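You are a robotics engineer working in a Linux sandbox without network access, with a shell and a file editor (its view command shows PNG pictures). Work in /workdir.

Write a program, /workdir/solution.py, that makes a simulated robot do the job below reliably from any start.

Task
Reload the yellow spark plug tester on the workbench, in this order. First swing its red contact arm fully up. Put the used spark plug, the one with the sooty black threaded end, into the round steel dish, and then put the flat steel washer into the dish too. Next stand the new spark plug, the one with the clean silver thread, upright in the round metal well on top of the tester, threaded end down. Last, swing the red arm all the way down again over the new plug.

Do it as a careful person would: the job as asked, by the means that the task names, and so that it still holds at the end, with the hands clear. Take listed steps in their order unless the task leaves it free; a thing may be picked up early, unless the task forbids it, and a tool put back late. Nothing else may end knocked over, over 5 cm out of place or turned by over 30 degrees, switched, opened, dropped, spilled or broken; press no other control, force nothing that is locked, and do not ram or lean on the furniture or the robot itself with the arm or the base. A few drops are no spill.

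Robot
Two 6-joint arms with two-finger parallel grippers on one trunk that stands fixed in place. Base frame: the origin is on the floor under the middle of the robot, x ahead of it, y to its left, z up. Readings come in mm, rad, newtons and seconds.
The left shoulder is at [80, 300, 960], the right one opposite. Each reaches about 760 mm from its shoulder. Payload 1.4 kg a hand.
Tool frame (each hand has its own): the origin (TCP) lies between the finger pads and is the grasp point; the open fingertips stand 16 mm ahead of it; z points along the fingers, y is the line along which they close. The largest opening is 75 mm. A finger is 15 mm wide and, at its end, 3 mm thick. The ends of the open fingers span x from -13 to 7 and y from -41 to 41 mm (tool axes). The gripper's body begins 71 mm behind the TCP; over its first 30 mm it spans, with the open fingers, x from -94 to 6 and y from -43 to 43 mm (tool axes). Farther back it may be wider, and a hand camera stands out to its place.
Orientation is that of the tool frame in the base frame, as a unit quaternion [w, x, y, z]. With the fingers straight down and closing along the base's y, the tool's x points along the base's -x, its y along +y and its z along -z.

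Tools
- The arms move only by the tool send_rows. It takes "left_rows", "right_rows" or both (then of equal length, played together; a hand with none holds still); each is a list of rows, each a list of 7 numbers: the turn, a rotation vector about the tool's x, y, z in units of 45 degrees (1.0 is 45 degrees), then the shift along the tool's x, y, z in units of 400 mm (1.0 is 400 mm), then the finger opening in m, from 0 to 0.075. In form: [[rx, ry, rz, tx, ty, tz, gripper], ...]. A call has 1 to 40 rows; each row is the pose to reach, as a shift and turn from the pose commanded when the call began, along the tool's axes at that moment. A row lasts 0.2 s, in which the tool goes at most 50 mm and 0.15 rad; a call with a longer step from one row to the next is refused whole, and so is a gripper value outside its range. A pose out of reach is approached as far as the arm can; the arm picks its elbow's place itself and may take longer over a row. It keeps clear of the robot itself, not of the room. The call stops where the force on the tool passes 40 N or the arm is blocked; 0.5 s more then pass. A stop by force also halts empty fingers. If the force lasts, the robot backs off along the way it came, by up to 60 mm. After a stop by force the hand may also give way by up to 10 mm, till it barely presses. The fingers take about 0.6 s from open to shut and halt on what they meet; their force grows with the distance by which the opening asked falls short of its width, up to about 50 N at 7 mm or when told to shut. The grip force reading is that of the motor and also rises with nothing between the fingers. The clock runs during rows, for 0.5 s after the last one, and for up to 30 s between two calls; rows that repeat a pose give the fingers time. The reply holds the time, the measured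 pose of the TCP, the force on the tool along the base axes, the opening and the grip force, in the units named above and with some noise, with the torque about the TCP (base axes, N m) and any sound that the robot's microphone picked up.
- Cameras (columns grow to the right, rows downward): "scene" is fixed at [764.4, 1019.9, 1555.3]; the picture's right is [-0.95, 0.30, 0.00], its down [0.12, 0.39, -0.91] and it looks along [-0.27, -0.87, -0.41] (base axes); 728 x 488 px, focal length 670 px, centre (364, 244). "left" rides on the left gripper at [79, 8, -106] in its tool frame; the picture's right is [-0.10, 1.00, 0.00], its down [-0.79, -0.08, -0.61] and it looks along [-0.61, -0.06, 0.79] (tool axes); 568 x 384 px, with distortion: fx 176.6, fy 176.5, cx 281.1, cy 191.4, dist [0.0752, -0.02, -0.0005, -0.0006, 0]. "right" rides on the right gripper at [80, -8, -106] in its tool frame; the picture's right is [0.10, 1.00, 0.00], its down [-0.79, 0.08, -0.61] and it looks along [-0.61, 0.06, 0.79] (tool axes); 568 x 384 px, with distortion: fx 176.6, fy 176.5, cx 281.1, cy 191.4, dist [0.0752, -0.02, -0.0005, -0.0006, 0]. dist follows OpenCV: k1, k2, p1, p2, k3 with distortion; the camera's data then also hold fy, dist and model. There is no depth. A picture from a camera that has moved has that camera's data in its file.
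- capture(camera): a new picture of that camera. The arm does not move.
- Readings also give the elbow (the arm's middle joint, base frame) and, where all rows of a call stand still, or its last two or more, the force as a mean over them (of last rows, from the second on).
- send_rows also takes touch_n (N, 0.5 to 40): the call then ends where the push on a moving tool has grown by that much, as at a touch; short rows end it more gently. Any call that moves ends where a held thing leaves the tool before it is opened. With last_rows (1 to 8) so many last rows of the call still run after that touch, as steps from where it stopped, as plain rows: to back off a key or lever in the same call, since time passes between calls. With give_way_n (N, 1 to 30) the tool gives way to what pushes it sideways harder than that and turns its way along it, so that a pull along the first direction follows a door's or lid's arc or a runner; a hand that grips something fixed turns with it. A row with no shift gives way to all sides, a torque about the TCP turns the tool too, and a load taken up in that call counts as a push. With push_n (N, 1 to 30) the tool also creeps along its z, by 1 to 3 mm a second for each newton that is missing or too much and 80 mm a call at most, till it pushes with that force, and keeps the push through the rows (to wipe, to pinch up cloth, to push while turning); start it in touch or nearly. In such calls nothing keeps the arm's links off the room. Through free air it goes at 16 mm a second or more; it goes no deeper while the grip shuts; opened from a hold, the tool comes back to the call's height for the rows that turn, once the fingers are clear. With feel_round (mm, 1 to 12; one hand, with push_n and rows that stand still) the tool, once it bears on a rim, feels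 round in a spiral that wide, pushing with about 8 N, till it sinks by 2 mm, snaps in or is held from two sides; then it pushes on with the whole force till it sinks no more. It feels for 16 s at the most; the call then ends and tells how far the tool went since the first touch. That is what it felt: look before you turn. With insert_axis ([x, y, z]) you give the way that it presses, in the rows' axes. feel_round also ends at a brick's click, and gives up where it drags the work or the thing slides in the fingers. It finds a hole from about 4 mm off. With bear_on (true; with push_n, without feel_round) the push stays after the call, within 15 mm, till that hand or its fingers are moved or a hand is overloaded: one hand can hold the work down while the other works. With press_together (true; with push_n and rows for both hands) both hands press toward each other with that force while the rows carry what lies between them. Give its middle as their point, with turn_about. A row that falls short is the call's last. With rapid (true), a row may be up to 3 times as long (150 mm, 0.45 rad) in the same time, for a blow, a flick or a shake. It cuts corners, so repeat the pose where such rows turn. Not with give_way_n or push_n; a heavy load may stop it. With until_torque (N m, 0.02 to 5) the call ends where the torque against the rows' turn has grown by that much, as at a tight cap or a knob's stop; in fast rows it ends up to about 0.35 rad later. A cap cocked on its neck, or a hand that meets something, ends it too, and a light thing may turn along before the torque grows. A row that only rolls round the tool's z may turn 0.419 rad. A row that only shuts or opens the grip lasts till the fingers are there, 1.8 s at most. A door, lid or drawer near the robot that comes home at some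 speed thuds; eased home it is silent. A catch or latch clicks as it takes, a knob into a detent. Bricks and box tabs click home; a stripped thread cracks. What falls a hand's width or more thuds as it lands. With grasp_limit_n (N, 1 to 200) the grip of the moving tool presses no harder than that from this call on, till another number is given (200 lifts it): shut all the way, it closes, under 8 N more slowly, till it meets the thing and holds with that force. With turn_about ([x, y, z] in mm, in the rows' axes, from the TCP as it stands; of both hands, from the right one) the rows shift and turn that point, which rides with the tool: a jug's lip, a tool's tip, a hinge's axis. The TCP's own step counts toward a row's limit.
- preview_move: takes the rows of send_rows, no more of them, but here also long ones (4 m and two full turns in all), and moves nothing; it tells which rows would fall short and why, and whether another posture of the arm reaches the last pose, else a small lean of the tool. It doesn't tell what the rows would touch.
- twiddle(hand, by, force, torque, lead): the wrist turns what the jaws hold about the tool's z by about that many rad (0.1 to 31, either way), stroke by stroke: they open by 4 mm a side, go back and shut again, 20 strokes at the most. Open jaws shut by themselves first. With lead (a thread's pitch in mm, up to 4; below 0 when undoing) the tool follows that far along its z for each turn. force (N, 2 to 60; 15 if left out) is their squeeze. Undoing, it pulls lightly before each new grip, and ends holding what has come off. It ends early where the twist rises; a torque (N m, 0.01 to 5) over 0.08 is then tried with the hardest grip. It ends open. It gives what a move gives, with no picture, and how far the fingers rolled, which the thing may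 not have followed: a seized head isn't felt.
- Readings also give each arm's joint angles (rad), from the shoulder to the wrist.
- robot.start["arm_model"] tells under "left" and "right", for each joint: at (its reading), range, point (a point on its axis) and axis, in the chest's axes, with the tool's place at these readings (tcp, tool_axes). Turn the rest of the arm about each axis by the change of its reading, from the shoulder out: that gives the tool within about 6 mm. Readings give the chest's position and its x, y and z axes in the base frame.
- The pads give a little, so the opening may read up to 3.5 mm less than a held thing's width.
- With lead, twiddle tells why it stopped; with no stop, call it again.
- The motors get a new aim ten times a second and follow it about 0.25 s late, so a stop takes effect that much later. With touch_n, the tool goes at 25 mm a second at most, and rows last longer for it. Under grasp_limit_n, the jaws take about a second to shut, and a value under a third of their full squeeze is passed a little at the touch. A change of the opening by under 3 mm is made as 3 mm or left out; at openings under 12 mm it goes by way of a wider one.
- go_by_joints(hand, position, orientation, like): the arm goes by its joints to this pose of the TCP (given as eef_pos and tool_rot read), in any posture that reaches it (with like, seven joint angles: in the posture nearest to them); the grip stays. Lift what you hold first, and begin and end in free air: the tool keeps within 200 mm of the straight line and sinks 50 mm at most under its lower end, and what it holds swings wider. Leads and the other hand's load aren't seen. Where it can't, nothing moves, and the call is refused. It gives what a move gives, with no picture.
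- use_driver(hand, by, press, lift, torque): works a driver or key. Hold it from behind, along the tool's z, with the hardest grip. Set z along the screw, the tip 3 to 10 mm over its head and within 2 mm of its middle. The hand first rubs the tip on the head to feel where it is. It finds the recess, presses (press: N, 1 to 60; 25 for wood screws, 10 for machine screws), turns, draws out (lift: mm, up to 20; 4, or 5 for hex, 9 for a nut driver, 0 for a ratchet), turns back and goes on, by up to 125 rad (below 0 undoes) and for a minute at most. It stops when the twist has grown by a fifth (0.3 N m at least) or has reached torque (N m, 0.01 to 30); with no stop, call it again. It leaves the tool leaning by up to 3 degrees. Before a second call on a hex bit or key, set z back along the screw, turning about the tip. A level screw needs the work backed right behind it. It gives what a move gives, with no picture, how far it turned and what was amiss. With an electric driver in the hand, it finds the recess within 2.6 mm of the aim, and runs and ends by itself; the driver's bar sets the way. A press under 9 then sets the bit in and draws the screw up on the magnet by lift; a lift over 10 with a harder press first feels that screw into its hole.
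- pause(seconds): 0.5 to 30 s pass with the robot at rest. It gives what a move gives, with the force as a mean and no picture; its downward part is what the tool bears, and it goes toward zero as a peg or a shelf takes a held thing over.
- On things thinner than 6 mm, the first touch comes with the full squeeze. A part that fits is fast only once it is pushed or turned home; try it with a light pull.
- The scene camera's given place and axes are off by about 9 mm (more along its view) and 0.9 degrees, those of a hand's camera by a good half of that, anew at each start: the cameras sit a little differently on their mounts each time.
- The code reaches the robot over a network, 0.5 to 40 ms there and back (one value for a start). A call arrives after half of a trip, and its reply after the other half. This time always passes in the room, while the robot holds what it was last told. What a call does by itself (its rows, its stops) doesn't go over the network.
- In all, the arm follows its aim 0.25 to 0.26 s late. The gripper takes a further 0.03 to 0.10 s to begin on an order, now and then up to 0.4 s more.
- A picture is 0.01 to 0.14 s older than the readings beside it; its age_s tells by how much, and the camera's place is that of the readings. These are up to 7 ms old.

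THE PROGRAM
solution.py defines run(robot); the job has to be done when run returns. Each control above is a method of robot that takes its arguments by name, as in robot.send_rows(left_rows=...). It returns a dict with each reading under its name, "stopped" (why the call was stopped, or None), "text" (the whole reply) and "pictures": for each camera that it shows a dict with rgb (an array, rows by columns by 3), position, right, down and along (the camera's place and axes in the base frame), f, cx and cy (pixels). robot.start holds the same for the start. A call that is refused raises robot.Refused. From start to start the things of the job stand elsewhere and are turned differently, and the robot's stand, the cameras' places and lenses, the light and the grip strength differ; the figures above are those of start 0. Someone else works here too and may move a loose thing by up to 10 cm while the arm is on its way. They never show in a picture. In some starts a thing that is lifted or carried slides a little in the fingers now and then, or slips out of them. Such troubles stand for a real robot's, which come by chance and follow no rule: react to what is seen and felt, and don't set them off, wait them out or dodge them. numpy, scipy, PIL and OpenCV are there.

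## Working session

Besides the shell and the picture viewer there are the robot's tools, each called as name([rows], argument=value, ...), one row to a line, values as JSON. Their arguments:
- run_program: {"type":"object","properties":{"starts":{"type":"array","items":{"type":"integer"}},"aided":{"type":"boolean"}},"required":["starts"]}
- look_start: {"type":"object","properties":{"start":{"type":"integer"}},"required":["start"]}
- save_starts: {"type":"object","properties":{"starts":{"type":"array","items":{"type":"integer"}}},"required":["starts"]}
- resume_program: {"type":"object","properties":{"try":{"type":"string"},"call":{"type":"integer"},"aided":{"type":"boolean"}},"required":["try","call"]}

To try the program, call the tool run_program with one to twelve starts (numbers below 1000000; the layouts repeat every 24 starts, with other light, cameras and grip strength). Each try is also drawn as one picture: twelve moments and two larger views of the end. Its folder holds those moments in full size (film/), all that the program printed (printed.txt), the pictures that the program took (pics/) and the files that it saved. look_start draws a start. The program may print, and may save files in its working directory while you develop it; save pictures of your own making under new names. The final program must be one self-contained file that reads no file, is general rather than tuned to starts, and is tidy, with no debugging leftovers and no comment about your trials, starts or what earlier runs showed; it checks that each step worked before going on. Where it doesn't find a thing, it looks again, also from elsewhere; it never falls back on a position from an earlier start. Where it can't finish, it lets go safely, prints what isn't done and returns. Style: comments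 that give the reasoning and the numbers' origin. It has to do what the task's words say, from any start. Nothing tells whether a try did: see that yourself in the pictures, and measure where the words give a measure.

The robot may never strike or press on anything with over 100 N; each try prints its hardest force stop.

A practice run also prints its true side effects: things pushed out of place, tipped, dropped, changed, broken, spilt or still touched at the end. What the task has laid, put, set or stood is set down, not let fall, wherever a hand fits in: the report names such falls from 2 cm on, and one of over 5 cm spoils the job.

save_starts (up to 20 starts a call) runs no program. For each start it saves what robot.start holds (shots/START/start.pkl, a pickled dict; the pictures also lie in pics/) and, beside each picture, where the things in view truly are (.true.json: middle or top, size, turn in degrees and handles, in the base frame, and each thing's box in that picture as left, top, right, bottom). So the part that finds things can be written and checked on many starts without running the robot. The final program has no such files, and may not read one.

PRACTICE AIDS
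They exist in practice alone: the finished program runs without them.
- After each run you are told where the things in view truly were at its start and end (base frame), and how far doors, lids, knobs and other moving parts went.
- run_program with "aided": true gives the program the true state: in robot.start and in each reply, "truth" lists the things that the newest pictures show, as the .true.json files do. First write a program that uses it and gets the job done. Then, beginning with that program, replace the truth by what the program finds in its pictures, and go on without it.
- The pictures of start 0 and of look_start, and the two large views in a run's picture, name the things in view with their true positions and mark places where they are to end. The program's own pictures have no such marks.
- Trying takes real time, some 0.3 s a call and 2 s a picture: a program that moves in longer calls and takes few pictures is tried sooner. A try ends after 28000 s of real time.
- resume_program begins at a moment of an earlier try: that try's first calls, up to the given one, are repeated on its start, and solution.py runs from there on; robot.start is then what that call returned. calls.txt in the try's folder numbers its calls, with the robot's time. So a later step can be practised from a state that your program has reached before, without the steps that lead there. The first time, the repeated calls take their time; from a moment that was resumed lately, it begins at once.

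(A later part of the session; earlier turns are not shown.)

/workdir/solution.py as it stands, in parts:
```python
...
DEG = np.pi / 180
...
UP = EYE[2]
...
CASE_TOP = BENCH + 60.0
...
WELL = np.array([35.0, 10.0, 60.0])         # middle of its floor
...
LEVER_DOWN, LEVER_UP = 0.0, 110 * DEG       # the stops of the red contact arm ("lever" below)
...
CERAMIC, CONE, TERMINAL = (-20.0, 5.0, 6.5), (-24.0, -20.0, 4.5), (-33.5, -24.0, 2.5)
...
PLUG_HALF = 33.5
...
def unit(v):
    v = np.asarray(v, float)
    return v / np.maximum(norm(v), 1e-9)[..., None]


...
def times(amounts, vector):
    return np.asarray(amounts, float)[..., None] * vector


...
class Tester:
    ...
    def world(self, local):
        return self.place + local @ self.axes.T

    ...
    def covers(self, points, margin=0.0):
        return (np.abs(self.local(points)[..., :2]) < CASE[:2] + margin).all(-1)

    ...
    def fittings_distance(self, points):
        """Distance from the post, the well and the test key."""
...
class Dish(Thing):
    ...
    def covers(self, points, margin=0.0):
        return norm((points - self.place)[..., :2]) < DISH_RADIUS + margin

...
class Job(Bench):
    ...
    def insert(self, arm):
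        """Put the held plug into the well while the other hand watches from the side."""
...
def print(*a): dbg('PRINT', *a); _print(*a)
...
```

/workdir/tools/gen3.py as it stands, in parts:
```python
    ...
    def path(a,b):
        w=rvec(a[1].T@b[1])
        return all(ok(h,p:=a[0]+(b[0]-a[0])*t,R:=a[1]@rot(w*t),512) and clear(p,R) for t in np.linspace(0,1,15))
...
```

```bash
cd /workdir && cat src/p6_bench.py
```

```text
# ---- Seeing the bench and moving over it -------------------------------------------------------
MAP_MIDDLE, MAP_HALF, MAP_STEP = np.array([620, 0]), np.array([260, 560]), 5
# Poses of the left hand (x, y, z; azimuth, tilt, roll in degrees), mirrored for the right one.
# From the survey's, the wrist sees the middle of the bench at well different joint angles.
SURVEY = [(420, 220, 1110, -20, 30, 0), (480, 160, 1030, -20, 22, -25),
          (500, 180, 1070, -35, 35, 40), (470, 270, 1090, -10, 28, 0)]
PARKED = (320, 330, 1060, 0, 20, 0)


def mirrored(arm, pose):
    x, y, z, azimuth, tilt, roll = np.array(pose) * [1, arm.side, 1, arm.side, 1, arm.side]
    return np.array([x, y, z], float), tool_axes(azimuth * DEG, tilt * DEG, roll * DEG)


def on_map(values, points):
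    cells = np.round((points[..., :2] - MAP_MIDDLE + MAP_HALF) / MAP_STEP).astype(int)
    cells = np.clip(cells, 0, np.array(values.shape) - 1)
    return values[cells[..., 0], cells[..., 1]]


class Bench:
    """What is known of the workplace, how to find out more, and moves that keep clear of it."""

    def __init__(self, robot):
        self.robot = robot
        self.arms = Arm(robot, "left"), Arm(robot, "right")
        self.tester = None
        self.dish, self.washer = Dish("dish"), Washer("washer")
        self.used_plug, self.new_plug = Plug("used plug", True), Plug("new plug", False)
        self.used_plug.twin, self.new_plug.twin = self.new_plug, self.used_plug
        self.things = self.dish, self.new_plug, self.used_plug, self.washer
        self.bare_room = self.clutter_room = np.full((1, 1), np.inf)    # maps, mm from borders
        self.surveyed = False
        self.random = np.random.default_rng(0)

    def other(self, arm):
        return self.arms[arm is self.arms[0]]

    def nearer_arm(self, point):
        return self.arms[int(point[1] < 0)]

    def arms_along_tester(self):
        """The arm towards the well's end of the tester, and the other."""
        return sorted(self.arms, key=lambda arm: -self.tester.local(arm.foot)[0])

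    # -- Looking
    def look(self, arm, touched=False):
        """Take a picture, calibrate the arm with it and give it without the hands' parts."""
        picture = self.robot.capture(camera=arm.name)["pictures"][arm.name]
        whole = View(picture, None, None)

        def without_hands():
            whole.place, whole.axes = arm.camera_pose(arm.links, arm.errors)
            return whole.without([hand.pose[0] + body @ hand.pose[1].T for hand in self.arms
                                  for body in hand_shadows(hand.opening)])

        arm.wood = without_hands().wood_colour(arm.wood)
        whole.develop(arm.wood)
        if not arm.held and arm.opening > 25 and sum(at is None for at, _ in arm.sightings) < 5:
            self.sight(arm, whole, None, lambda eye: finger_outline(arm.opening))
        view = without_hands().without(self.bodies_of(self.things))
        if touched or not self.tester:
            self.locate_tester(arm, view)
        if self.tester and self.sight(arm, view, arm.links, self.tester.outline) is False:
            self.locate_tester(arm, view)
        return without_hands()

    def locate_tester(self, arm, view):
        """Find the tester for the first time, or with a calibrated arm after it may have slid."""
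        old = self.tester
        if old and sum(at is not None for at, _ in arm.sightings) < 3:
            return
        new = find_tester(view, arm.camera_spread(arm.links)[1], old)
        corners = box_corners(0, CASE)
        dbg('find_tester', new and new.place, new and new.yaw / DEG, new and old and norm(new.world(corners) - old.world(corners)).max())  # DBG
        if new and (not old or norm(new.world(corners) - old.world(corners)).max() > 2):
            new.lever = old.lever if old else LEVER_DOWN
            self.tester = new

    @staticmethod
    def sight(arm, view, joints, outline_from):
        """Fit a known outline in a picture and learn from it. Tells whether it fitted, or None
        if too little of it should be in sight to say."""
        pose, spread = arm.camera_spread(joints)
        outline = outline_from(pose[0])
        expected = view.shows(view.project(outline.points, *pose)).sum()
        if expected < 40:
            return None
        at_outline = np.c_[EYE, np.cross(EYE, outline.points.mean(0) - pose[0]).T]
        doubt = np.sqrt(np.linalg.eigvalsh(at_outline @ spread @ at_outline.T)[-1])
        guess = pose
        if doubt > 2.5:
            rolls = [0] if doubt < 8 else [-0.07, 0, 0.07]
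            guess = search_camera(view, outline, *pose, min(3 * doubt, 60), rolls)
        fit, count, share = fit_camera(view, outline_from, guess, pose, spread, view.shows)
        change = pose_change(*fit[:2], *pose)
        if joints is not None: dbg('  sight', arm.name, 'n', int(count), share, 'chi', change @ np.linalg.solve(spread, change), at_outline @ change)  # DBG
        if count > 25 and share > 0.4 and change @ np.linalg.solve(spread, change) < 40:
            arm.learn(joints, fit)
            return True
        return False if expected > 75 else None

    @staticmethod
    def bodies_of(things):
        return [thing.rims(thing.place, thing.axis) for thing in things if thing.known]

    def best_in(self, view, thing, near=None):
        """The best match for a thing in a picture, on any level where it may lie: score, middle
        and axis. With near, only the surroundings of that point are searched."""
        case, *fittings = self.tester.bodies()
        view = view.without(fittings + self.bodies_of(set(self.things[1:]) - {thing}))
        levels = [(BENCH, [case] + self.bodies_of({self.dish} - {thing}),
                   lambda grid: ~self.tester.covers(grid) & (on_map(self.clutter_room, grid) > 15))]
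        if thing is not self.dish:
            levels.append((CASE_TOP, [], self.tester.covers))
        area = (MAP_MIDDLE, MAP_HALF - 60) if near is None else (near, (40, 40))
        found = [(0.0, None, None)]
        for height, in_front, allowed in levels:
            grid = level_grid(*area, thing.grid_step, height + thing.height)
            # From afar and at a flat angle, too much looks alike.
            close = ((norm(grid - view.place) < 480)
                     & (unit(view.place - grid)[..., 2] > (0.2 if thing is self.dish else 0.35)))
            found += thing.candidates(view.without(in_front), grid, allowed(grid) & close)
        dish = self.dish
        if (thing is not dish and dish.known and norm(view.place - dish.place) < 280
                and (near is None or dish.covers(near))):
            score, *pose = dish.best_inside(view.without([case]), thing)
            dbg('  in dish?', thing.name, score)  # DBG
            found.append((score * thing.least_match / thing.least_match_in_dish, *pose))
        return max(found, key=lambda match: match[0])

    def is_in_dish(self, thing):
        return (thing.known and self.dish.place is not None and self.dish.covers(thing.place, -15)
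                and DISH_FLOOR < thing.place[2] < self.dish.place[2])

    def spot(self, thing, views):
        """Look for a thing in these pictures, first where it was, and take over what is found."""
        for near in ([thing.place, None] if thing.known else [None]):
            matches = [self.best_in(view, thing, near) for view in views]
            # What several pictures agree on outweighs a chance likeness in one.
            good = [match for match in matches if match[0] > thing.least_match]
            score, place, axis = max(good or matches, key=lambda match: match[0] + sum(
                other[0] for other in good if norm(other[1] - match[1]) < 15))
            dbg('  spot', thing.name, score, place, 'off', LOG.off(self, thing, place))  # DBG
            if score > thing.least_match:
                for inside in filter(self.is_in_dish, self.things[1:] * (thing is self.dish)):
                    inside.place = inside.place + place - thing.place
                thing.place, thing.axis, thing.known = place, axis, True
                return True
        return False

    def watch(self, arm, points, direction, touched=False):
        """Look at these points from as near as is safe and from about this direction."""
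        mount = arm.camera_pose(None, arm.errors)
        own = View(self.robot.start["pictures"][arm.name], *mount).without(hand_shadows(OPEN))
        target = points.mean(0)
        # A random search that narrows down: azimuth, tilt and roll of the tool, the way from
        # the target to the camera and the logarithm of its length.
        best = np.r_[np.arctan2(*(target - arm.foot)[1::-1]), 0.65, 0, unit(direction), np.log(240)]
        for spread in (1, 0.5, 0.25):
            trials = np.r_[[best], self.random.normal(
                best, spread * np.array([0.6, 0.4, 0.6, 0.3, 0.3, 0.3, 0.25]), (2500, 7))]
            axes, ways = tool_axes(*trials[:, :3].T), unit(trials[:, 3:6])
            distances = np.maximum(np.exp(trials[:, 6]), 140)
            places = target + times(distances, ways) - axes @ mount[0]
            unseen = (~own.shows(own.project((points - places[:, None]) @ axes))).sum(1)
            off_centre = 1 + (apply(axes, mount[1][:, 2]) * ways).sum(1)
            costs = (distances / 60 + 15 * (1 - ways @ unit(direction)) + 1.5 * unseen
                     + 4 * off_centre + 0.3 * trials[:, 2] ** 2)
            usable = joint_room(arm.joints_for(places, axes)) > 0.06
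            usable[usable] = self.clearance(arm, places[usable], axes[usable], OPEN) > 35
            if not usable.any():
                raise Failed(f"the {arm.name} hand finds no place to look from")
            index = np.where(usable, costs, np.inf).argmin()
            best = trials[index]
        dbg('watch', arm.name, 'd', distances[index], 'way', ways[index], 'unseen', unseen[index])  # DBG
        self.travel(arm, places[index], axes[index], OPEN)
        return self.look(arm, touched)

    def find(self, thing):
        """Search for a thing: round its last place from several sides, then all over the bench."""
        thing.known = False
        looks = [] if thing.place is None else [(thing.place, side) for side in (0, 1, -1)]
        looks += [(self.tester.place + [x, y, 0], 0) for x in (-50, 70)
                  for y in (0, -150, 150, -320, 320)]
        for place, side in looks:
            arm = self.nearer_arm(place + 100 * side * EYE[1])
            target = np.r_[place[:2], CASE_TOP if self.tester.covers(place) else BENCH]
            try:
                self.park(self.other(arm))
                if self.spot(thing, [self.watch(arm, ball(target, 50), [-0.6, 0.6 * side, 1])]):
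                    return
            except Failed as trouble:
                print(f"While looking for the {thing.name}: {trouble}.")
        raise Failed(f"the {thing.name} isn't to be seen")

    def survey(self):
        """Calibrate both arms on the tester and find everything once. If this has to be done
        again, the hands look from other places."""
        stray = self.surveyed * np.array([15, 50, 15, 12, 4, 10])
        self.surveyed, self.tester, views = True, None, []
        for arm in self.arms:
            arm.forget_errors()
            place = arm.pose[0]
            if place[2] < BENCH + 50:   # the hands start in front of the bench, below its top
                arm.go_straight(np.r_[place[:2] - [20, 0], BENCH + 110], tool_axes(0, 8 * DEG), 30)
        for arm in self.arms:
            for pose, opening in zip(SURVEY, (30, OPEN, 30, 50)):
                self.travel(arm, *mirrored(arm, pose + stray * self.random.uniform(-1, 1, 6)),
                            opening)
                views.append(self.look(arm))
            self.park(arm)
        angles = [angle for angle in map(self.tester.lever_in, views)
                  if angle is not None] if self.tester else []
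        dbg('lever', np.array(angles) / DEG)  # DBG
        if len(angles) < 2:
            raise Failed("the tester with its red arm isn't to be seen")
        self.tester.lever = np.median(angles)
        if not self.spot(self.dish, views):
            self.find(self.dish)
        self.map_bench(views)
        for thing in self.things[1:]:
            self.spot(thing, views)

    def map_bench(self, views):
        """Map the bare wood. What lies beyond it and is neither tester nor dish is clutter."""
        grid = level_grid(MAP_MIDDLE, MAP_HALF, MAP_STEP, BENCH)
        seen, bare = np.zeros((2,) + grid.shape[:2], np.uint8)
        for view in views:
            pixels = view.project(grid)
            shown = view.without(self.tester.bodies() + self.bodies_of([self.dish])).shows(pixels)
            seen |= shown
            bare |= (shown & (np.abs(sample(view.grey, pixels)) < 0.085)
                     & (sample(view.light, pixels) > -0.7))
        # Closing wipes out small things and marks, opening the fringes of the tester and dish.
        bare = cv2.morphologyEx(bare, cv2.MORPH_OPEN, np.ones((3, 3)))
        bare = cv2.morphologyEx(bare, cv2.MORPH_CLOSE, np.ones((9, 9)))
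        bare[:int(np.median(bare.argmax(0)))] = 0   # the edge is straight; a drawer is wood too
        clutter = cv2.morphologyEx(seen & (1 - bare) & np.maximum.accumulate(bare),
                                   cv2.MORPH_OPEN, np.ones((7, 7)))
        self.bare_room, self.clutter_room = (
            np.minimum(cv2.distanceTransform(area, cv2.DIST_L2, 5), 100) * MAP_STEP
            for area in (bare, 1 - clutter))
        cv2.imwrite('map.png', np.dstack([bare, seen, clutter])[::-1, ::-1] * 200)  # DBG

    # -- Keeping clear
    def distance(self, points, ignored):
        """Distance from all that is known, but for the ignored things, arms or "lever"."""
        # The clutter's height is unknown, and its parts may overhang.
        distances = [points[..., 2] - BENCH, on_map(self.clutter_room, points) - 15]
        distances += [thing.distance(points) for thing in self.things
                      if thing.known and thing not in ignored]
        if self.tester:
            distances += [self.tester.case_distance(points), self.tester.fittings_distance(points)]
            if "lever" not in ignored:
                distances.append(self.tester.lever_distance(points))
        for arm in self.arms:
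            if arm not in ignored:
                place, axes = arm.pose
                ends = place + np.array([[0, 0, 0], [-44, 0, -90], [-60, 0, -190], [85, 0, -114]]
                                        ) @ axes.T
                distances += [rod_distance(points, ends[1], ends[i]) - radius
                              for i, radius in ((0, arm.opening / 2 + 10), (2, 62), (3, 22))]
        return np.min(distances, 0)

    def clearance(self, arm, places, axes, opening, ignored=()):
        """Least room round the hand and what it holds, at each of these poses."""
        spheres = hand_spheres(opening)
        spheres[:, 3] += 0.04 * (15 - spheres[:, 2])    # the wrist may give by two degrees
        if arm.held and arm.held not in ignored:
            spheres = np.r_[spheres, np.pad(arm.held.rims(*arm.hold)[::3], ((0, 0), (0, 1)))]
        points = places[..., None, :] + spheres[:, :3] @ flip(axes)
        return (self.distance(points, (arm, arm.held, *ignored)) - spheres[:, 3]).min(-1)

    def travel(self, arm, place, axes, opening=None):
        """Go to a pose through free air, straight in joint angles or else by two corners."""
        start, goal = arm.aim, arm.joints_for(place, axes)
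        if joint_room(goal) < -0.02:
            raise Failed(f"a pose is out of the {arm.name} arm's reach")
        widest = max(arm.opening, opening or 0)

        def rate(corners):
            shares = np.linspace(0, 1, 12)[:, None]
            joints = corners[:, :-1, None] + shares * np.diff(corners, axis=1)[:, :, None]
            places, turns = arm.pose_at(joints.reshape(len(corners), -1, 6))
            room = self.clearance(arm, places, turns, widest)
            costs = (np.maximum(25 - room, 0) ** 2).mean(1) + norm(np.diff(places, axis=1)).sum(1) / 8
            if arm.held:    # should it slip, it is to land on the bench, not in front of it
                costs += places[:, [0, -1], 0].min(1) - places[..., 0].min(1)
            return costs, room.min(1) - np.minimum(room[:, [0, -1]].min(1), 20)

        corners = np.linspace(start, goal, 4)[None]
        costs, spare = rate(corners)
        if spare[0] < -1:
            shares = self.random.uniform([0, 0.5], [0.5, 1], (400, 2))
            places, turns = arm.pose_at(start + times(shares, goal - start))
            detour = self.random.uniform([-110, -90, 0], [30, 90, 110], (400, 2, 3))
            nod = turn(times(self.random.uniform(-0.5, 0.1, (400, 1)), EYE[1]))
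            between = arm.joints_for(places + detour * self.random.uniform(0.2, 1, (400, 1, 1)),
                                     nod @ turns)
            between = between[joint_room(between).min(1) > 0][:150]
            corners = np.repeat(corners, len(between) + 1, axis=0)
            corners[1:, 1:3] = between
            costs, spare = rate(corners)
        best = (costs - 20 * spare).argmin()
        dbg('travel', arm.name, place, 'ways', len(corners), 'spare', spare[best])  # DBG
        if spare[best] < -12:
            raise Failed(f"the {arm.name} hand finds no free way")
        path = []
        for a, b in zip(corners[best], corners[best][1:]):
            count = rows_for(pose_change(*forward(b), *forward(a)), 18 if arm.held else 28, 0.1)
            path += list(np.linspace(a, b, count + 1)[1:])
        arm.follow(path[:-1] + list(goal + times([0.45, 0.15, 0], path[-2] - goal)), opening)

    def park(self, arm):
        place, axes = mirrored(arm, PARKED)
        if norm(arm.pose[0] - place) > 30:
            self.travel(arm, place, axes)
```

```bash
cd /workdir && sed -n 243,260p src/p7_job.py; cat tools/faultA.py tools/faultP.py; cat tools/summ.py | head -50; cat tools/ed.py
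```

```text
        arm.held = None
        arm.trace(self.standing_on(floor + gap, place, axes, np.maximum(openings, thing.width)),
                  axes, openings=openings, push=0)
        thing.place = np.r_[thing.place[:2], floor + thing.height]
        thing.axis = UP if thing is self.washer else axes @ arm.grip[:, 0]
        place = self.standing_on(floor, place, axes, openings[-1])
        arm.go_straight(place + HOVER * way_up(axes), axes, 6)

    def lay_on_bench(self, arm, *resting):
        """Only the thing itself can hold the hand up over bare wood, so it is let go anyway."""
        place, axes = self.best_pose(arm, arm.held, arm.grip, *resting)
        self.travel(arm, place + 40 * way_up(axes), axes)
        self.lay_down(arm, place, axes, most=45)

    def drag(self, thing, touch, shift):
        """Drag a thing with shut fingertips that bear on this point, if a hand has the room."""
        touches = touch + np.linspace(0, shift, 5)
        touches = np.r_[touches, touches[[0, -1]] + 30 * UP][:, None]
# dev fault: push things to awkward places first
_fetch = Job.fetch; _done = set()
def _f(self, thing, places):
    if thing.name not in _done and thing is not self.used_plug:
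        _done.add(thing.name)
        if thing is self.washer: ok = self.drag(thing, thing.drags()[0][1], np.array([65., -45, 0]))
        else: ok = self.drag(thing, thing.drags()[1][1], -thing.axis * 125)
        dbg('PRINT fault', thing.name, ok, thing.place)
    return _fetch(self, thing, places)
Job.fetch = _f
_take = Job.take; _cnt = {}
def _ftake(self, arm, thing, grip):
    k = _cnt[thing.name] = _cnt.get(thing.name, 0) + 1
    if (thing.name, k) in (('new plug', 2), ('used plug', 1)):
        fu = self.floor_under; self.floor_under = lambda p: fu(p) + (3.5 if k == 2 else 3)
        pd = self.press_down; self.press_down = lambda *a: (0, -1)
        try: _take(self, arm, thing, grip)
        finally: del self.floor_under, self.press_down
        arm.set_opening(0, grasp_limit_n=4); arm.set_opening(0); arm.set_opening(0, grasp_limit_n=40)
    else: _take(self, arm, thing, grip)
Job.take = _ftake
import sys,glob,re,pickle,numpy as np
for d in sorted(glob.glob(f'/workdir/runs/{sys.argv[1]}_*'),key=lambda s:int(s.split('start')[1])):
    L=open(d+'/dbg.txt').read().split('\n'); g=lambda k:[l for l in L if k in l]
    V=pickle.load(open(d+'/views.pkl','rb')); T=V[-1]['truth']; s=''
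    if 'washer' in T:
        s='dish r '+' '.join(f"{np.hypot(*(np.array(T[k]['centre'])-T['parts dish']['centre'])[:2]):.0f}/{T[k]['centre'][2]:.0f}" for k in ('sooty spark plug','washer'))
    print('==',d.split('/')[-1],s,'| lever',[l.split()[3] for l in g('lever seen')],'| hold',[re.sub(r'.*hold (\[.*?\] \S+).*',r'\1',l) for l in g('hold ')],'| circ',[l.split()[-1].strip(']') or l.split()[-2] for l in g('circle')],'| press',' '.join('{}:{}/{}'.format(l.split()[2],l.split()[3][:-1],l.split()[5][1:3]) for l in g('press ')),'| lev',[l.split()[2] for l in L[max([i for i,l in enumerate(L) if 'knob grip' in l]+[0]):] if ' down ' in l][-1:])
    for l in L:
        if ('PRINT' in l and 'reloaded' not in l): print('   ',l[:150].replace('PRINT Trying to ',''))
import glob
class F:
    def __init__(s,n): s.fn=glob.glob(f'/workdir/src/p{n}*.py')[0]; s.s=open(s.fn).read()
    def rep(s,a,b):
        assert s.s.count(a)==1,(s.s.count(a),a); s.s=s.s.replace(a,b); open(s.fn,'w').write(s.s); return s
    def span(s,a,b,new):
        i=s.s.index(a); j=len(s.s) if b is None else s.s.index(b,i+1); s.s=s.s[:i]+new+s.s[j:]; open(s.fn,'w').write(s.s); return s
```

```bash
cd /workdir && cat src/p1_base.py src/p4_things.py
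```

```text
"""Reload the spark plug tester.

The arms' readings are off by a centimetre and some degrees, while the plug's hexagon has about
1 mm of room in the well. So the tester, whose shape is known, serves as a calibration target:
each hand picture that shows it improves a model of that arm's errors, and the fingers in the
same pictures show how the camera sits on the hand. All places are given in the base frame as
tied to the tester, in mm and rad. Loose things are found anew right before they are taken.
"""
import copy

import cv2
import numpy as np
from scipy.spatial.transform import Rotation

DEG = np.pi / 180
EYE = np.eye(3)
UP = EYE[2]

# ---- Shapes of the things, measured in rectified pictures --------------------------------------
BENCH = 900.0               # height of the tester's foot; a deviation ends up in the arms' models
# Tester frame: origin under its middle, x along the case towards the well, y towards the post.
CASE = np.array([70.0, 55.0, 30.0])         # half sizes
CASE_ROUNDING = 5.0
CASE_TOP = BENCH + 60.0
DISPLAY_X, DISPLAY_Y, DISPLAY_Z = (-52.4, 22.1), -55.75, (13.6, 36.9)
POST_MIDDLE, POST = np.array([35.0, 46.5, 99.0]), np.array([8.4, 6.1, 40.0])
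KEY, KEY_RADIUS = np.array([-35.0, 0.0, 62.0]), 12.0
WELL = np.array([35.0, 10.0, 60.0])         # middle of its floor
WELL_DEPTH, WELL_RADIUS = 26.0, 16.6        # outer radius; the bore's is 13
HINGE = np.array([35.0, 46.2, 134.3])
KNOB_ALONG, KNOB_ABOVE, KNOB_RADIUS = 66.0, 13.0, 7.0    # knob's middle, from the hinge
LEVER_DOWN, LEVER_UP = 0.0, 110 * DEG       # the stops of the red contact arm ("lever" below)
# A plug's sections: from, to (from its middle towards the thread), radius.
THREAD, SHELL, HEXAGON = (23.5, 33.5, 6.8), (14.3, 23.5, 9.7), (5.0, 14.3, 11.4)
CERAMIC, CONE, TERMINAL = (-20.0, 5.0, 6.5), (-24.0, -20.0, 4.5), (-33.5, -24.0, 2.5)
PLUG_SECTIONS = (TERMINAL, CONE, CERAMIC, HEXAGON, SHELL, THREAD)
PLUG_HALF = 33.5
PLUG_LYING = 10.5                           # height of the axis when it lies on its hexagon
WASHER_RADIUS, WASHER_HOLE, WASHER_THICK = 12.0, 6.5, 2.8
DISH_RADIUS, DISH_FLOOR_RADIUS, DISH_HEIGHT, DISH_FLOOR = 74.0, 60.0, 41.0, BENCH + 14.0

# ---- Shape of the hand (tool frame), from its own pictures and from touching the bench ---------
# A finger is a flat triangle. Outline of its pad (x, z), from the straight edge on the camera's
# side round the tip to the sloping back edge, and its thickness along z.
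PAD = np.array([[6.5, -50], [6.5, 16.3], [-2.5, 16.3], [-4.3, 14], [-16.7, 4], [-25.8, -6],
                [-33.9, -16], [-42.4, -26]])
FINGER_Z = np.array([-40, -34, -26, -18, -12, -7, 0, 7, 14.0])
FINGER_THICK = np.array([19.3, 16.8, 13.5, 10.2, 7.7, 6.7, 5.5, 4.25, 3.0])
TIP_THICK = 2.7
SHUT_TIPS = np.array([2.0, 0.0, 16.3])
OPEN = 75.0


class Failed(Exception):
    """A step didn't work out; the message says why."""


# ---- Geometry; most functions take stacks of vectors or matrices -------------------------------
def norm(v):
    return np.linalg.norm(v, axis=-1)


def unit(v):
    v = np.asarray(v, float)
    return v / np.maximum(norm(v), 1e-9)[..., None]


def turn(vector):
    """Rotation matrix of a rotation vector."""
    vector = np.asarray(vector, float)
    return Rotation.from_rotvec(vector.reshape(-1, 3)).as_matrix().reshape(vector.shape + (3,))


def turn_vector(matrix):
    return Rotation.from_matrix(matrix.reshape(-1, 3, 3)).as_rotvec().reshape(matrix.shape[:-1])


def flip(matrix):
    return np.swapaxes(matrix, -1, -2)


def apply(matrix, vector):
    return (matrix @ np.asarray(vector, float)[..., None])[..., 0]


def heading(angle):
    """Level unit vector at this angle from x."""
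    return np.stack([np.cos(angle), np.sin(angle), np.zeros(np.shape(angle))], -1)


def times(amounts, vector):
    return np.asarray(amounts, float)[..., None] * vector


def tool_axes(azimuth, tilt, roll=0.0):
    """Fingers leaning by tilt from straight down towards azimuth; the camera below at roll 0."""
    return turn(times(azimuth, UP)) @ turn(times(np.pi - tilt, EYE[1])) @ turn(times(roll, UP))


def combinations(*values):
    return [grid.ravel() for grid in np.meshgrid(*values, indexing="ij")]


def level_grid(middle, half, step, height):
    """Points of a level rectangle, shaped (x, y, 3)."""
    xs, ys = (m + np.arange(-h, h + step / 2, step) for m, h in zip(middle, half))
    return np.stack(np.meshgrid(xs, ys, [height], indexing="ij"), -1)[:, :, 0]


def box_distance(beyond):
    """Signed distance from a box or cylinder, given how far a point is beyond each face."""
    return norm(np.maximum(beyond, 0)) + np.minimum(beyond.max(-1), 0)


def box_corners(middle, half):
    return middle + half * np.array(combinations(*[(-1, 1)] * 3)).T


def circle(middle, axis, radius, count=12):
    first = unit(np.cross(axis, EYE[np.abs(axis).argmin()]))
    return middle + radius * turn(times(np.arange(count) * 2 * np.pi / count, axis)) @ first


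def ball(middle, radius):
    return middle + radius * np.r_[EYE, -EYE, [0 * UP]]


def rod_distance(points, a, b):
    share = np.clip((points - a) @ (b - a) / ((b - a) @ (b - a)), 0, 1)
    return norm(points - a - times(share, b - a))


# ---- The things on the bench -------------------------------------------------------------------
class Tester:
    def __init__(self, place, yaw):
        self.place, self.yaw, self.axes = place, yaw, turn(yaw * UP)
        self.lever = LEVER_DOWN

    def world(self, local):
        return self.place + local @ self.axes.T

    def local(self, points):
        return (points - self.place) @ self.axes

    def outline(self, eye):
        eye = self.local(eye)
        outline = Outline()
        outline.add_box(CASE * UP, CASE, CASE_ROUNDING, eye, (24, 18, 12), YELLOW)
        # Only the post's upper part: the well or a plug may hide the rest.
        outline.add_box(POST_MIDDLE + 7 * UP, POST - 22 * UP, 1.0, eye, (0, 0, 8), DARK)
        (x0, x1), y, (z0, z1) = DISPLAY_X, DISPLAY_Y, DISPLAY_Z
        if unit(eye - [(x0 + x1) / 2, y, z1])[1] < -0.25:
            for x, z, sign in ((x0, z0, -1), (x1, z1, 1)):
                outline.add_line((x0 + 1, y, z), (x1 - 1, y, z), 14, sign * UP, DARK)
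                outline.add_line((x, y, z0 + 1), (x, y, z1 - 1), 6, sign * EYE[0], DARK)
        return outline.moved(self.place, self.axes)

    def on_lever(self, angle, along=KNOB_ALONG, above=KNOB_ABOVE):
        """A point that rides on the lever; by default the middle of its knob."""
        sine, cosine = np.sin(angle), np.cos(angle)
        return self.world(HINGE + times(above * sine - along * cosine, EYE[1])
                          + times(above * cosine + along * sine, UP))

    def covers(self, points, margin=0.0):
        return (np.abs(self.local(points)[..., :2]) < CASE[:2] + margin).all(-1)

    def bodies(self):
        """Corners of the case, the post, the well and the lever."""
        well = [circle(WELL + height * UP, UP, WELL_RADIUS) for height in (0, WELL_DEPTH)]
        lever = [box_corners(point, KNOB_RADIUS) for point in self.lever_line()]
        return [self.world(box_corners(CASE * UP, CASE)), self.world(box_corners(POST_MIDDLE, POST)),
                self.world(np.vstack(well)), np.vstack(lever)]

    def lever_line(self):
        return self.on_lever(self.lever, np.array([0, KNOB_ALONG, KNOB_ALONG]),
                             np.array([0, 0, KNOB_ABOVE + 2]))

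    def lever_in(self, view):
        """The lever's angle in a picture: where its bar and knob fall on red. None if unseen."""
        angles = np.arange(-20, 131) * DEG
        pixels = view.project(self.on_lever(angles[:, None], np.array([25, 35, 45, 55, 62, 66]),
                                            np.array([0, 0, 0, 0, 0, KNOB_ABOVE])))
        red = (np.clip(sample(view.red, pixels) / 0.15 - 1.3, 0, 1) * view.shows(pixels)).mean(1)
        best = (red + 0.1 * np.cos(angles - self.lever)).argmax()   # other red things may be behind
        knob, further = self.on_lever(angles[best] + np.array([0, DEG]))
        if red[best] < 0.55 or abs(unit(further - knob) @ unit(knob - view.place)) > 0.9:
            return None
        return np.average(angles, weights=np.maximum(red - 0.7 * red[best], 0)
                          * (np.abs(angles - angles[best]) < 20 * DEG))

    def has_plug_in(self, view):
        """Whether something pale over the well, a plug's ceramic, hides the paint behind it.
        None if the picture can't tell."""
        points = self.world(WELL + times(PLUG_HALF - np.arange(*CERAMIC[:2]), UP))
        rays = unit(points - view.place)
        beyond = points + times(np.outer(np.linspace(0, 1, 12), (CASE_TOP - points[:, 2])
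                                         / np.minimum(rays[:, 2], -0.01)), rays)
        pixels = view.project(points)
        pixels = pixels[view.without(self.bodies()[1::2]).shows(pixels) & self.covers(beyond[-1], -6)
                        & (self.fittings_distance(beyond).min(0) > 3)]
        dbg('well?', len(pixels), sample(view.grey, pixels)[::3] * 10 if len(pixels) else '', sample(view.light, pixels)[::3] if len(pixels) else '')  # DBG
        if len(pixels) < 6:
            return None
        return np.mean((sample(view.grey, pixels) > -0.2) & (sample(view.light, pixels) > -1.2)) > 0.7

    def case_distance(self, points):
        return box_distance(np.abs(self.local(points) - CASE * UP) - CASE)

    def fittings_distance(self, points):
        """Distance from the post, the well and the test key."""
        local = self.local(points)
        distance = box_distance(np.abs(local - POST_MIDDLE) - POST - 4 * EYE[0])   # hinge pin
        for top, radius in ((WELL + WELL_DEPTH * UP, WELL_RADIUS), (KEY, KEY_RADIUS)):
            off = local - top
            distance = np.minimum(distance, box_distance(
                np.stack([norm(off[..., :2]) - radius, off[..., 2]], -1)))
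        return distance

    def lever_distance(self, points):
        hinge, end, top = self.lever_line()
        return np.minimum(rod_distance(points, hinge, end),
                          rod_distance(points, end, top)) - KNOB_RADIUS


def find_tester(view, spread, known):
    """The tester as a picture shows it, or None. spread is the covariance of the camera's pose;
    known is the tester as it stood before, if at all."""
    yellow = ((view.grey < -0.3) & (view.red < 0.3) & (view.light > -1.4)).astype(np.float32)
    grid = level_grid((650, 0), (250, 500), 5, BENCH + CASE[2])
    pixels = view.project(grid)
    blob = cv2.GaussianBlur(sample(yellow, pixels) * view.shows(pixels), (0, 0), 9)
    if blob.max() < 0.35:
        return None
    pose = view.place, view.axes

    def fitted(place, yaw):
        # Fitting moves the camera; turning the tester is the same as circling round it.
        circling = np.r_[np.cross(UP, view.place - place), UP] * 10 * DEG
        loose = spread + np.diag([400, 400, 0, 0, 0, 0]) + np.outer(circling, circling)
        fit = search_camera(view, Tester(place, yaw).outline(view.place), *pose, 40, [0])
        # The case alone fits as well half a turn off; the display's and post's edges decide.
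        for tester in (Tester(place, yaw), Tester(place, yaw + np.pi)):
            fit, count, share = fit_camera(view, tester.outline, fit[:2], pose, loose, view.shows)
            back = view.axes @ fit[1].T
            middle = view.place + back @ (place - fit[0])
            yield count * (share > 0.5), Tester(np.r_[middle[:2], BENCH],
                                                tester.yaw + turn_vector(back)[2])

    if known:
        count, tester = max((next(fitted(known.place, known.yaw + extra * DEG))
                             for extra in (0, -8, 8)), key=lambda fit: fit[0])
        if count > 45:
            return tester
    best = 0, Tester(grid[np.unravel_index(blob.argmax(), blob.shape)] - CASE[2] * UP, 0)
    for extras in (np.arange(0, 360, 15), [0, -8, 8]):
        best = max([best] + [fit for extra in extras
                             for fit in fitted(best[1].place, best[1].yaw + extra * DEG)],
                   key=lambda fit: fit[0])
    dbg('first fit', int(best[0]))  # DBG
    return best[1] if best[0] > 80 else None    # without the display, hardly so many points fit
```

```bash
cd /workdir && cat src/p5_loose.py
```

```text
def climb(score, start, steps):
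    """Pattern search for the highest score; gives the best numbers and their score."""
    offsets = np.r_[[0 * start], np.diag(steps), -np.diag(steps)]
    halvings = 0
    while halvings < 5:
        trials = start + offsets / 2 ** halvings
        scores = score(trials)
        halvings += scores.max() < scores[0] + 1e-3
        start = trials[scores.argmax()]
    return start, scores.max()


def summits(grid, scores, count):
    """The grid's points at the highest local maxima of the scores."""
    scores = scores.astype(np.float32)
    tops = (scores >= cv2.dilate(scores, np.ones((5, 5)))) & (scores > 0.15)
    return grid[tops][np.argsort(-scores[tops])[:count]]


def mean_of(values, weights, unseen=0.0):
    """Weighted mean that tends to `unseen` where there is hardly any weight."""
    return ((values * weights).sum(-1) + 2 * unseen) / (weights.sum(-1) + 2)


def plug_cover(eye, rays, middles, axes):
    """Draw plugs: how far (mm) each ray passes inside each section's silhouette, and how much
    of its pixel that section takes, both shaped (section, plug, ray)."""
    cosine = np.clip(axes @ rays.T, -0.995, 0.995)
    sine = np.sqrt(1 - cosine ** 2)
    off = eye - middles
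    aside = np.abs(np.cross(axes, off) @ rays.T) / sine
    station = ((off * axes).sum(1)[:, None] - cosine * (off @ rays.T)) / sine ** 2
    cosine, sine, aside, station = np.array([cosine, sine, aside, station], np.float32)
    depths = []
    for start, end, radius in PLUG_SECTIONS:
        cap = np.sqrt(np.maximum(radius ** 2 - aside ** 2, 0)) * np.abs(cosine)
        depths.append(np.minimum(radius - aside,
                                 np.minimum(station - start, end - station) * sine + cap))
    depths = np.array(depths)
    cover = np.clip(0.5 + depths / 1.5, 0, 0.999)
    # The sections nearer to the eye hide the others.
    through = np.where(cosine > 0, np.cumprod(1 - cover, 0), np.cumprod(1 - cover[::-1], 0)[::-1])
    return depths, cover * through / (1 - cover)


def edge_field(images):
    """Gradients as squared complex numbers, so that an edge's direction counts but not which of
    its sides is the lighter."""
    first, second = np.gradient(images, axis=(-2, -1))
    return (first + 1j * second) ** 2


class Patch:
    """The part of a picture round a point, in which drawn plugs are compared with it."""
    SIZE = 64       # samples each way, 1.5 mm apart

    def __init__(self, view, middle):
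        ahead = unit(middle - view.place)
        side = unit(np.cross(ahead, view.axes[:, 1]))
        a, b = combinations(*[1.5 * (np.arange(self.SIZE) - self.SIZE / 2)] * 2)
        points = middle + times(a, side) + times(b, np.cross(ahead, side))
        pixels = view.project(points)
        self.eye, self.rays = view.place, unit(points - view.place)
        self.shown = view.shows(pixels) & view.in_frame(pixels)
        self.neutral, self.light = sample(view.neutral, pixels), sample(view.light, pixels)
        layers = np.array([self.light, 2.5 * sample(view.grey, pixels)])
        edges = edge_field(layers.reshape(2, self.SIZE, -1)).reshape(2, -1)
        self.edges = edges.sum(0) / (np.abs(edges).sum(0) + 0.06 ** 2)   # wood grain stays below

    def match(self, middles, axes, by_colour=True):
        """Up to 1 for edges where they belong, and 1 for neutral colour within the silhouette
        only. The colour tells something only against wood or paint."""
        depths, cover = plug_cover(self.eye, self.rays, middles, axes)
        whole, ceramic = cover.sum(0), cover[1] + cover[2]
        around = np.clip(3 + depths.max(0) / 1.5, 0, 1) - whole
        edges = edge_field(np.reshape([whole, ceramic], (2, -1, self.SIZE, self.SIZE))).sum(0)
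        edges = edges.reshape(whole.shape) * self.shown
        return ((edges @ self.edges.conj()).real / (np.abs(edges).sum(-1) + 5)
                + by_colour * (mean_of(self.neutral, whole * self.shown)
                               - mean_of(self.neutral, around * self.shown, 1)))

    def details(self, middle, axis):
        """For each section of a plug, the share that is in sight and its light."""
        cover = plug_cover(self.eye, self.rays, middle[None], axis[None])[1][:, 0]
        return mean_of(self.shown, cover), mean_of(self.light, cover ** 4 * self.shown)


def ring_contrast(view, middles, radius_on, radius_off):
    """Fall of neutral colour from one level circle to another, at 24 bearings, and which of
    them are in sight."""
    spokes = heading(np.arange(24) * 15 * DEG)
    on, off = (view.project(middles[..., None, :] + r * spokes) for r in (radius_on, radius_off))
    return sample(view.neutral, on) - sample(view.neutral, off), view.shows(on) & view.shows(off)


def ring_edges(view, middles, radius):
    """How well the picture's edges follow a level circle, up to 1. Slopes are taken in square
    cells of 2.4 mm round it."""
    spokes = heading(np.linspace(0, 2 * np.pi, round(2 * np.pi * radius / 2.4) + 1))
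    pixels = view.project(middles[..., None, None, :] + times(radius + np.array([-1.2, 1.2]),
                                                              spokes[:, None]))
    layers = np.array([sample(view.light, pixels), 2.5 * sample(view.grey, pixels)])
    across = np.diff(layers[..., 1:, :] + layers[..., :-1, :])[..., 0] / 2
    across, along = (across ** 2).sum(0), (np.diff(layers.mean(-1)) ** 2).sum(0)
    return ((across - along) / (across + along + 0.065 ** 2)       # wood grain stays below
            * view.shows(pixels[..., 1:, 1, :])).mean(-1)


def grip_axes(lean, side):
    """A grip's frame in the tool's: x along a plug towards its thread, y across the fingers and
    z down onto what it lies on. Side 1 has the thread on the camera's side; a positive lean
    lowers the camera."""
    return turn(lean * EYE[1]) * [side, side, 1]


def pad_in(grip):
    """Points round the pad: their x in a grip's frame, and their z, 0 at the lowest one."""
    steps = np.linspace(0, len(PAD) - 1, 400)
    points = np.array([np.interp(steps, range(len(PAD)), column) for column in PAD.T]).T
    return (points @ grip[::2, ::2]).T


def tip_depth(axes, opening):
    """How far below the TCP the lower fingertip ends."""
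    return ((-axes[..., 2, ::2] @ PAD[1:].T).max(-1)
            + np.abs(axes[..., 2, 1]) * (opening / 2 + TIP_THICK))


class Thing:
    """A loose thing that is round about an axis and made of cylinders (from, to, radius)."""
    sections = ()
    height = 0.0        # of its middle above what it lies on
    grid_step = 2.5     # of the search for it
    least_match = 0.0   # above the scores of look-alikes, on wood or paint and in the dish
    least_match_in_dish = 0.0
    weight = 0.0

    def __init__(self, name):
        self.name, self.place, self.axis = name, None, UP
        self.known = False      # whether place and axis can still be relied on

    def rims(self, place, axis):
        return np.vstack([circle(place + station * axis, axis, radius)
                          for *stations, radius in self.sections for station in stations])

    def distance(self, points):
        along = (points - self.place) @ self.axis
        aside = norm(points - self.place - times(along, self.axis))
        return np.min([np.hypot(np.maximum(aside - radius, 0), along - np.clip(along, start, end))
                       for start, end, radius in self.sections], 0)

    def match(self, view, middles):
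        raise NotImplementedError

    def is_still_in(self, view):
        """Whether it matches at least faintly where it was, as it does in the hand's shadow."""
        middle, score = climb(lambda trials: self.match(view, trials), self.place, [2, 2, 0])
        dbg('  still', score, middle - self.place)  # DBG
        return score > 0.6 * self.least_match and norm(middle - self.place) < 5

    def candidates(self, view, grid, allowed):
        """Where on the grid's level a picture may show it: score, middle and axis of each."""
        scores = np.zeros(grid.shape[:2])
        allowed = allowed & view.in_frame(view.project(grid))
        if allowed.any():
            scores[allowed] = self.match(view, grid[allowed])
        for start in summits(grid, scores, 3):
            middle, score = climb(lambda trials: self.match(view, trials), start,
                                  self.grid_step * np.array([0.5, 0.5, 0]))
            yield score, middle, UP


class Dish(Thing):
    sections = ((-DISH_HEIGHT, 0.0, DISH_RADIUS),)
    height, grid_step, least_match = DISH_HEIGHT, 6, 0.4

    def match(self, view, middles):
        total = 0
        for band in (2, 8):     # the narrow band makes the match sharp, the wide one leads to it
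            fall, shown = ring_contrast(view, middles, DISH_RADIUS - band, DISH_RADIUS + band)
            total += (fall * shown).sum(-1) / np.maximum(shown.sum(-1), 14) / 2
        return total

    def distance(self, points):
        profile = np.stack([norm((points - self.place)[..., :2]), points[..., 2]], -1)
        middle, corner, rim = np.array([[0, DISH_FLOOR - 2], [DISH_FLOOR_RADIUS, DISH_FLOOR - 2],
                                        [DISH_RADIUS - 1, self.place[2]]])
        wall = np.minimum(rod_distance(profile, corner, rim),
                          rod_distance(profile, rim * [1, 0], rim))
        return np.minimum(rod_distance(profile, middle, corner), wall) - 2

    def covers(self, points, margin=0.0):
        return norm((points - self.place)[..., :2]) < DISH_RADIUS + margin

    def best_inside(self, view, thing):
        """Score, middle and axis of a thing's best match on the dish's floor. Steel on steel
        shows only by its edges; they are correlated with those of a drawing."""
        grid = level_grid(self.place, (72, 72), 1, DISH_FLOOR + thing.height)
        pixels, rays = view.project(grid), unit(grid - view.place)
        at_rim, at_floor = (grid + times((height - grid[..., 2]) / rays[..., 2], rays)
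                            for height in (self.place[2], DISH_FLOOR))
        shown = (view.shows(pixels) & self.covers(at_rim, -4)
                 & self.covers(at_floor, DISH_FLOOR_RADIUS - DISH_RADIUS + 3))
        edges = edge_field(sample(view.light, pixels))
        edges = shown * edges / (np.abs(edges) + 0.035 ** 2)
        axes = thing.lying_axes(6)
        drawn = edge_field(thing.drawn(view.place, grid, grid[72, 72], axes))
        scores = np.fft.ifft2(np.fft.fft2(edges) * np.fft.fft2(drawn).conj()).real
        scores = np.fft.fftshift(scores, (1, 2)) / np.abs(drawn).sum((1, 2), keepdims=True)
        best, x, y = np.unravel_index(scores.argmax(), scores.shape)
        return scores.max(), grid[x, y], axes[best]


class Washer(Thing):
    sections = ((-WASHER_THICK / 2, WASHER_THICK / 2, WASHER_RADIUS),)
    height, least_match, least_match_in_dish = WASHER_THICK / 2, 0.45, 0.48
    width, opening, squeeze = 2 * WASHER_RADIUS, 40.0, 20
    # Steep fingers have more of their tips beside the thin rim.
    grips = [(grip_axes(lean * DEG, 1), (lean / 20) ** 2) for lean in range(0, 50, 5)]

    def match(self, view, middles):
        outer, shown = ring_contrast(view, middles, WASHER_RADIUS - 2, WASHER_RADIUS + 3)
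        inner = ring_contrast(view, middles, WASHER_HOLE + 2, WASHER_HOLE - 3)[0]
        sharp = ring_contrast(view, middles, WASHER_RADIUS - 0.5, WASHER_RADIUS + 1.5)[0]
        colour = ((0.8 * np.minimum(outer, 1.5 * inner) + 0.2 * sharp) * shown).mean(-1)
        # Where it mirrors the yellow tester, it has the wood's colour and only its edges show.
        edges = np.minimum(*(ring_edges(view, middles, r) for r in (WASHER_RADIUS, WASHER_HOLE)))
        return np.maximum(colour, edges) + 0.25 * np.minimum(colour, edges)

    @staticmethod
    def lying_axes(step):
        return UP[None]

    def drags(self):
        """The ways in which a fingertip can drag it, and where that bears: in the hole."""
        return [(way, self.place - self.height * UP) for way in heading(np.arange(12) * 30 * DEG)]

    @staticmethod
    def drawn(eye, grid, middle, axes):
        radius = norm(grid - middle)[None]
        return np.clip(0.5 + np.minimum(WASHER_RADIUS - radius, radius - WASHER_HOLE) / 1.5, 0, 1)

    def seat(self, grip, axes):
        """Its middle in the tool frame, with the pads' lowest part on its diameter."""
        along, down = pad_in(grip)
        beside = along[down > down.max() - self.height]
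        return grip @ [(beside.min() + beside.max()) / 2, 0, down.max() - self.height]


class Plug(Thing):
    sections = PLUG_SECTIONS
    height, least_match, least_match_in_dish, weight = PLUG_LYING, 0.85, 0.4, 0.45
    width, opening, squeeze = 2 * CERAMIC[2], 44.0, 40
    # The pad's sloping back edge leaves less room on the ceramic when it faces the hexagon.
    grips = [(grip_axes(lean * DEG, side), ((lean + 10) / 35) ** 2 + (side < 0))
             for lean in range(-25, 50, 5) for side in (1, -1)]

    def __init__(self, name, sooty):
        super().__init__(name)
        self.sooty, self.twin = sooty, None

    @staticmethod
    def lying_axes(step):
        return heading(np.arange(0, 360, step) * DEG)

    def drags(self):
        """The ways in which a fingertip can drag it, and where that bears: behind a shoulder."""
        top = self.place + CERAMIC[2] * UP
        return [(self.axis, top + (HEXAGON[0] - 4) * self.axis),
                (-self.axis, top + (SHELL[1] + 4) * self.axis)]

    @staticmethod
    def drawn(eye, grid, middle, axes):
        cover = plug_cover(eye, unit(grid - eye).reshape(-1, 3), middle[None], axes)[1]
        return cover.sum(0).reshape((-1,) + grid.shape[:2])

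    def seat(self, grip, axes):
        """Its middle in the tool frame when the fingers, at these tool axes, reach down to what
        it lies on and take the ceramic 3 mm short of the hexagon."""
        along, down = pad_in(grip)
        sine = np.minimum(np.abs(axes[..., 2, 1]), 0.9)
        depth = down.max() - (self.height - sine * (self.width / 2 + TIP_THICK)) / np.sqrt(
            1 - sine ** 2)
        beside = down > depth[..., None] - np.sqrt(HEXAGON[2] ** 2 - CERAMIC[2] ** 2)
        middle = np.where(beside, along, -np.inf).max(-1) + 3 - HEXAGON[0]
        return times(middle, grip[:, 0]) + times(depth, grip[:, 2])

    def match(self, view, middles):
        return Patch(view, self.place).match(middles, np.broadcast_to(self.axis, middles.shape))

    def hold_in(self, views, place, axes, hold):
        """How it sits in the fingers of a hand at this pose, where it may have slid or swung
        from the given hold: the score, the new hold and the swing. The pads keep it in their
        middle plane, which leaves two shifts and a turn about the middle of the ceramic."""
        def held(trials):
            ways = turn(times(trials[..., 1], EYE[1])) @ hold[1]
            return hold[0] + trials * [1, 0, 1] + np.mean(CERAMIC[:2]) * (hold[1] - ways), ways

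        def match(trials):      # in doubt, it hasn't slid
            middles, ways = held(trials)
            return (np.mean([patch.match(place + middles @ axes.T, ways @ axes.T, by_colour=False)
                             for patch in patches], 0) - 0.004 * norm(trials * [1, 12, 1]))

        patches = [Patch(view, place + axes @ hold[0]) for view in views]
        found = []
        for swings in np.split(np.arange(-16, 17) * 6 * DEG, 3):
            trials = np.array(combinations(np.arange(-9, 10, 3), swings, np.arange(-8, 9, 2))).T
            found.append(climb(match, trials[match(trials).argmax()], [1.5, 0.05, 1.5]))
        dbg('  holds', *[f"{b * [1, 1 / DEG, 1]} {s:.2f}" for b, s in found])  # DBG
        best, score = max(found, key=lambda each: each[1])
        return score, held(best), best[1]

    def candidates(self, view, grid, allowed):
        def pose(trials):
            return trials * [1, 1, 0] + grid[0, 0] * UP, heading(trials[..., 2])

        pixels = view.project(grid)
        neutral = sample(view.neutral, pixels) * view.shows(pixels)
        spots = cv2.GaussianBlur(neutral, (0, 0), 2) - 1.6 * cv2.GaussianBlur(neutral, (0, 0), 10)
        yaws, shifts = combinations(np.arange(0, 360, 20) * DEG, [-14, -4, 6, 16])
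        for spot in summits(grid, spots * allowed, 4):
            patch = Patch(view, spot)
            trials = spot * [1, 1, 0] + times(shifts, heading(yaws)) + times(yaws, UP)
            scores = patch.match(*pose(trials))
            if scores.max() < 0.4:
                continue
            # Which end is which, and where it ends, shows only once the axis fits closely.
            best, _ = climb(lambda t: patch.match(*pose(t)), trials[scores.argmax()], [3, 3, 0.12])
            slides, flips = combinations(np.arange(-24, 25, 2), [0, np.pi])
            trials = best + times(slides, heading(best[2])) + times(flips, UP)
            best, score = climb(lambda t: patch.match(*pose(t)),
                                trials[patch.match(*pose(trials)).argmax()], [1.5, 1.5, 0.06])
            shown, light = patch.details(*pose(best))
            soot = light[2] - light[5]
            if score > 0.7: dbg('  plug?', score, pose(best)[0], best[2] / DEG, 'shown', shown, 'ceramic', light[2], 'soot', soot)  # DBG
            if self.known and norm(pose(best)[0] - self.place) < 25:
                is_this = True
            elif shown[5] > 0.6:
                is_this = (soot > 0.8) == self.sooty
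            else:
                is_this = self.twin.known
            if is_this and shown[2:4].min() > 0.5 and light[2] > -0.6:
                yield score, *pose(best)
```

```bash
cd /workdir && grep -hE "well\?|in well|watch" runs/024_start18/dbg.txt runs/024_start10/dbg.txt | cut -c1-130 | grep -B1 -E "well" | grep -v '^--' ; cat > /tmp/w.py <<'E'
import sys; sys.path.insert(0,'/workdir')
from solution import *
t=Tester(np.array([600,20,900.]),-120*DEG); t.lever=LEVER_UP
for d in ([1,.15,1.1],[1,-.55,1.3],[1,-.2,1.1],[1,-.9,1.6],[1,-.4,.9],[1,-.4,1.05],[1,.55,.95],[1,.55,1.1],[1,.45,1.05],[1,-.7,1.15],[1,0.7,1.15]):
  o=[]
  for dist in (140,170,210):
    eye=t.world(WELL+PLUG_HALF*UP)+dist*unit(t.axes@d)
    points = t.world(WELL + times(PLUG_HALF - np.arange(*CERAMIC[:2]), UP))
    rays = unit(points - eye)
    beyond = points + times(np.outer(np.linspace(0, 1, 12), (CASE_TOP - points[:, 2])/ np.minimum(rays[:, 2], -0.01)), rays)
    o.append(int((t.covers(beyond[-1], -6)& (t.fittings_distance(beyond).min(0) > 3)).sum()))
  print(d,o)
E
python3 /tmp/w.py
```

```text
[137] watch right d 203.28 way [-0.3 -0.7 0.6] unseen 0
[139] well? 1 [1.2] [-0.7]
[139] watch right d 140.00 way [-0.4 -0.5 0.8] unseen 0
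[141] well? 8 [1.4 1.4 1.3] [-0. -0. -0.2]
[141] watch right d 140.00 way [-0.5 -0.6 0.6] unseen 0
[143] well? 14 [1.4 1.4 1.4 1.2 1.4] [-0.5 -0.5 -0.5 -0.6 -0.6]
[143] in well [None, np.True_, np.True_] [-0.8  0.7 -0.5] (tilt 1)
[135] watch right d 140.00 way [-0.3 -0.7 0.7] unseen 0
[137] well? 2 [1.3] [-0.5]
[137] watch right d 140.00 way [-0.5 -0.4 0.7] unseen 0
[139] well? 9 [1.4 1.5 1.2] [ 0. -0. -0.3]
[139] watch right d 140.00 way [-0.5 -0.5 0.7] unseen 0
[141] well? 10 [1.5 1.4 1.3 1.2] [-0.1 -0.2 -0.3 -0.4]
[141] in well [None, np.True_, np.True_] [-0.8 -0.3 -0.5] (tilt 1)
[1, 0.15, 1.1] [6, 6, 7]
[1, -0.55, 1.3] [8, 8, 8]
[1, -0.2, 1.1] [9, 8, 8]
[1, -0.9, 1.6] [8, 8, 7]
[1, -0.4, 0.9] [13, 12, 12]
[1, -0.4, 1.05] [10, 9, 9]
[1, 0.55, 0.95] [13, 12, 12]
[1, 0.55, 1.1] [10, 10, 9]
[1, 0.45, 1.05] [10, 10, 9]
[1, -0.7, 1.15] [8, 9, 10]
[1, 0.7, 1.15] [10, 10, 10]
```

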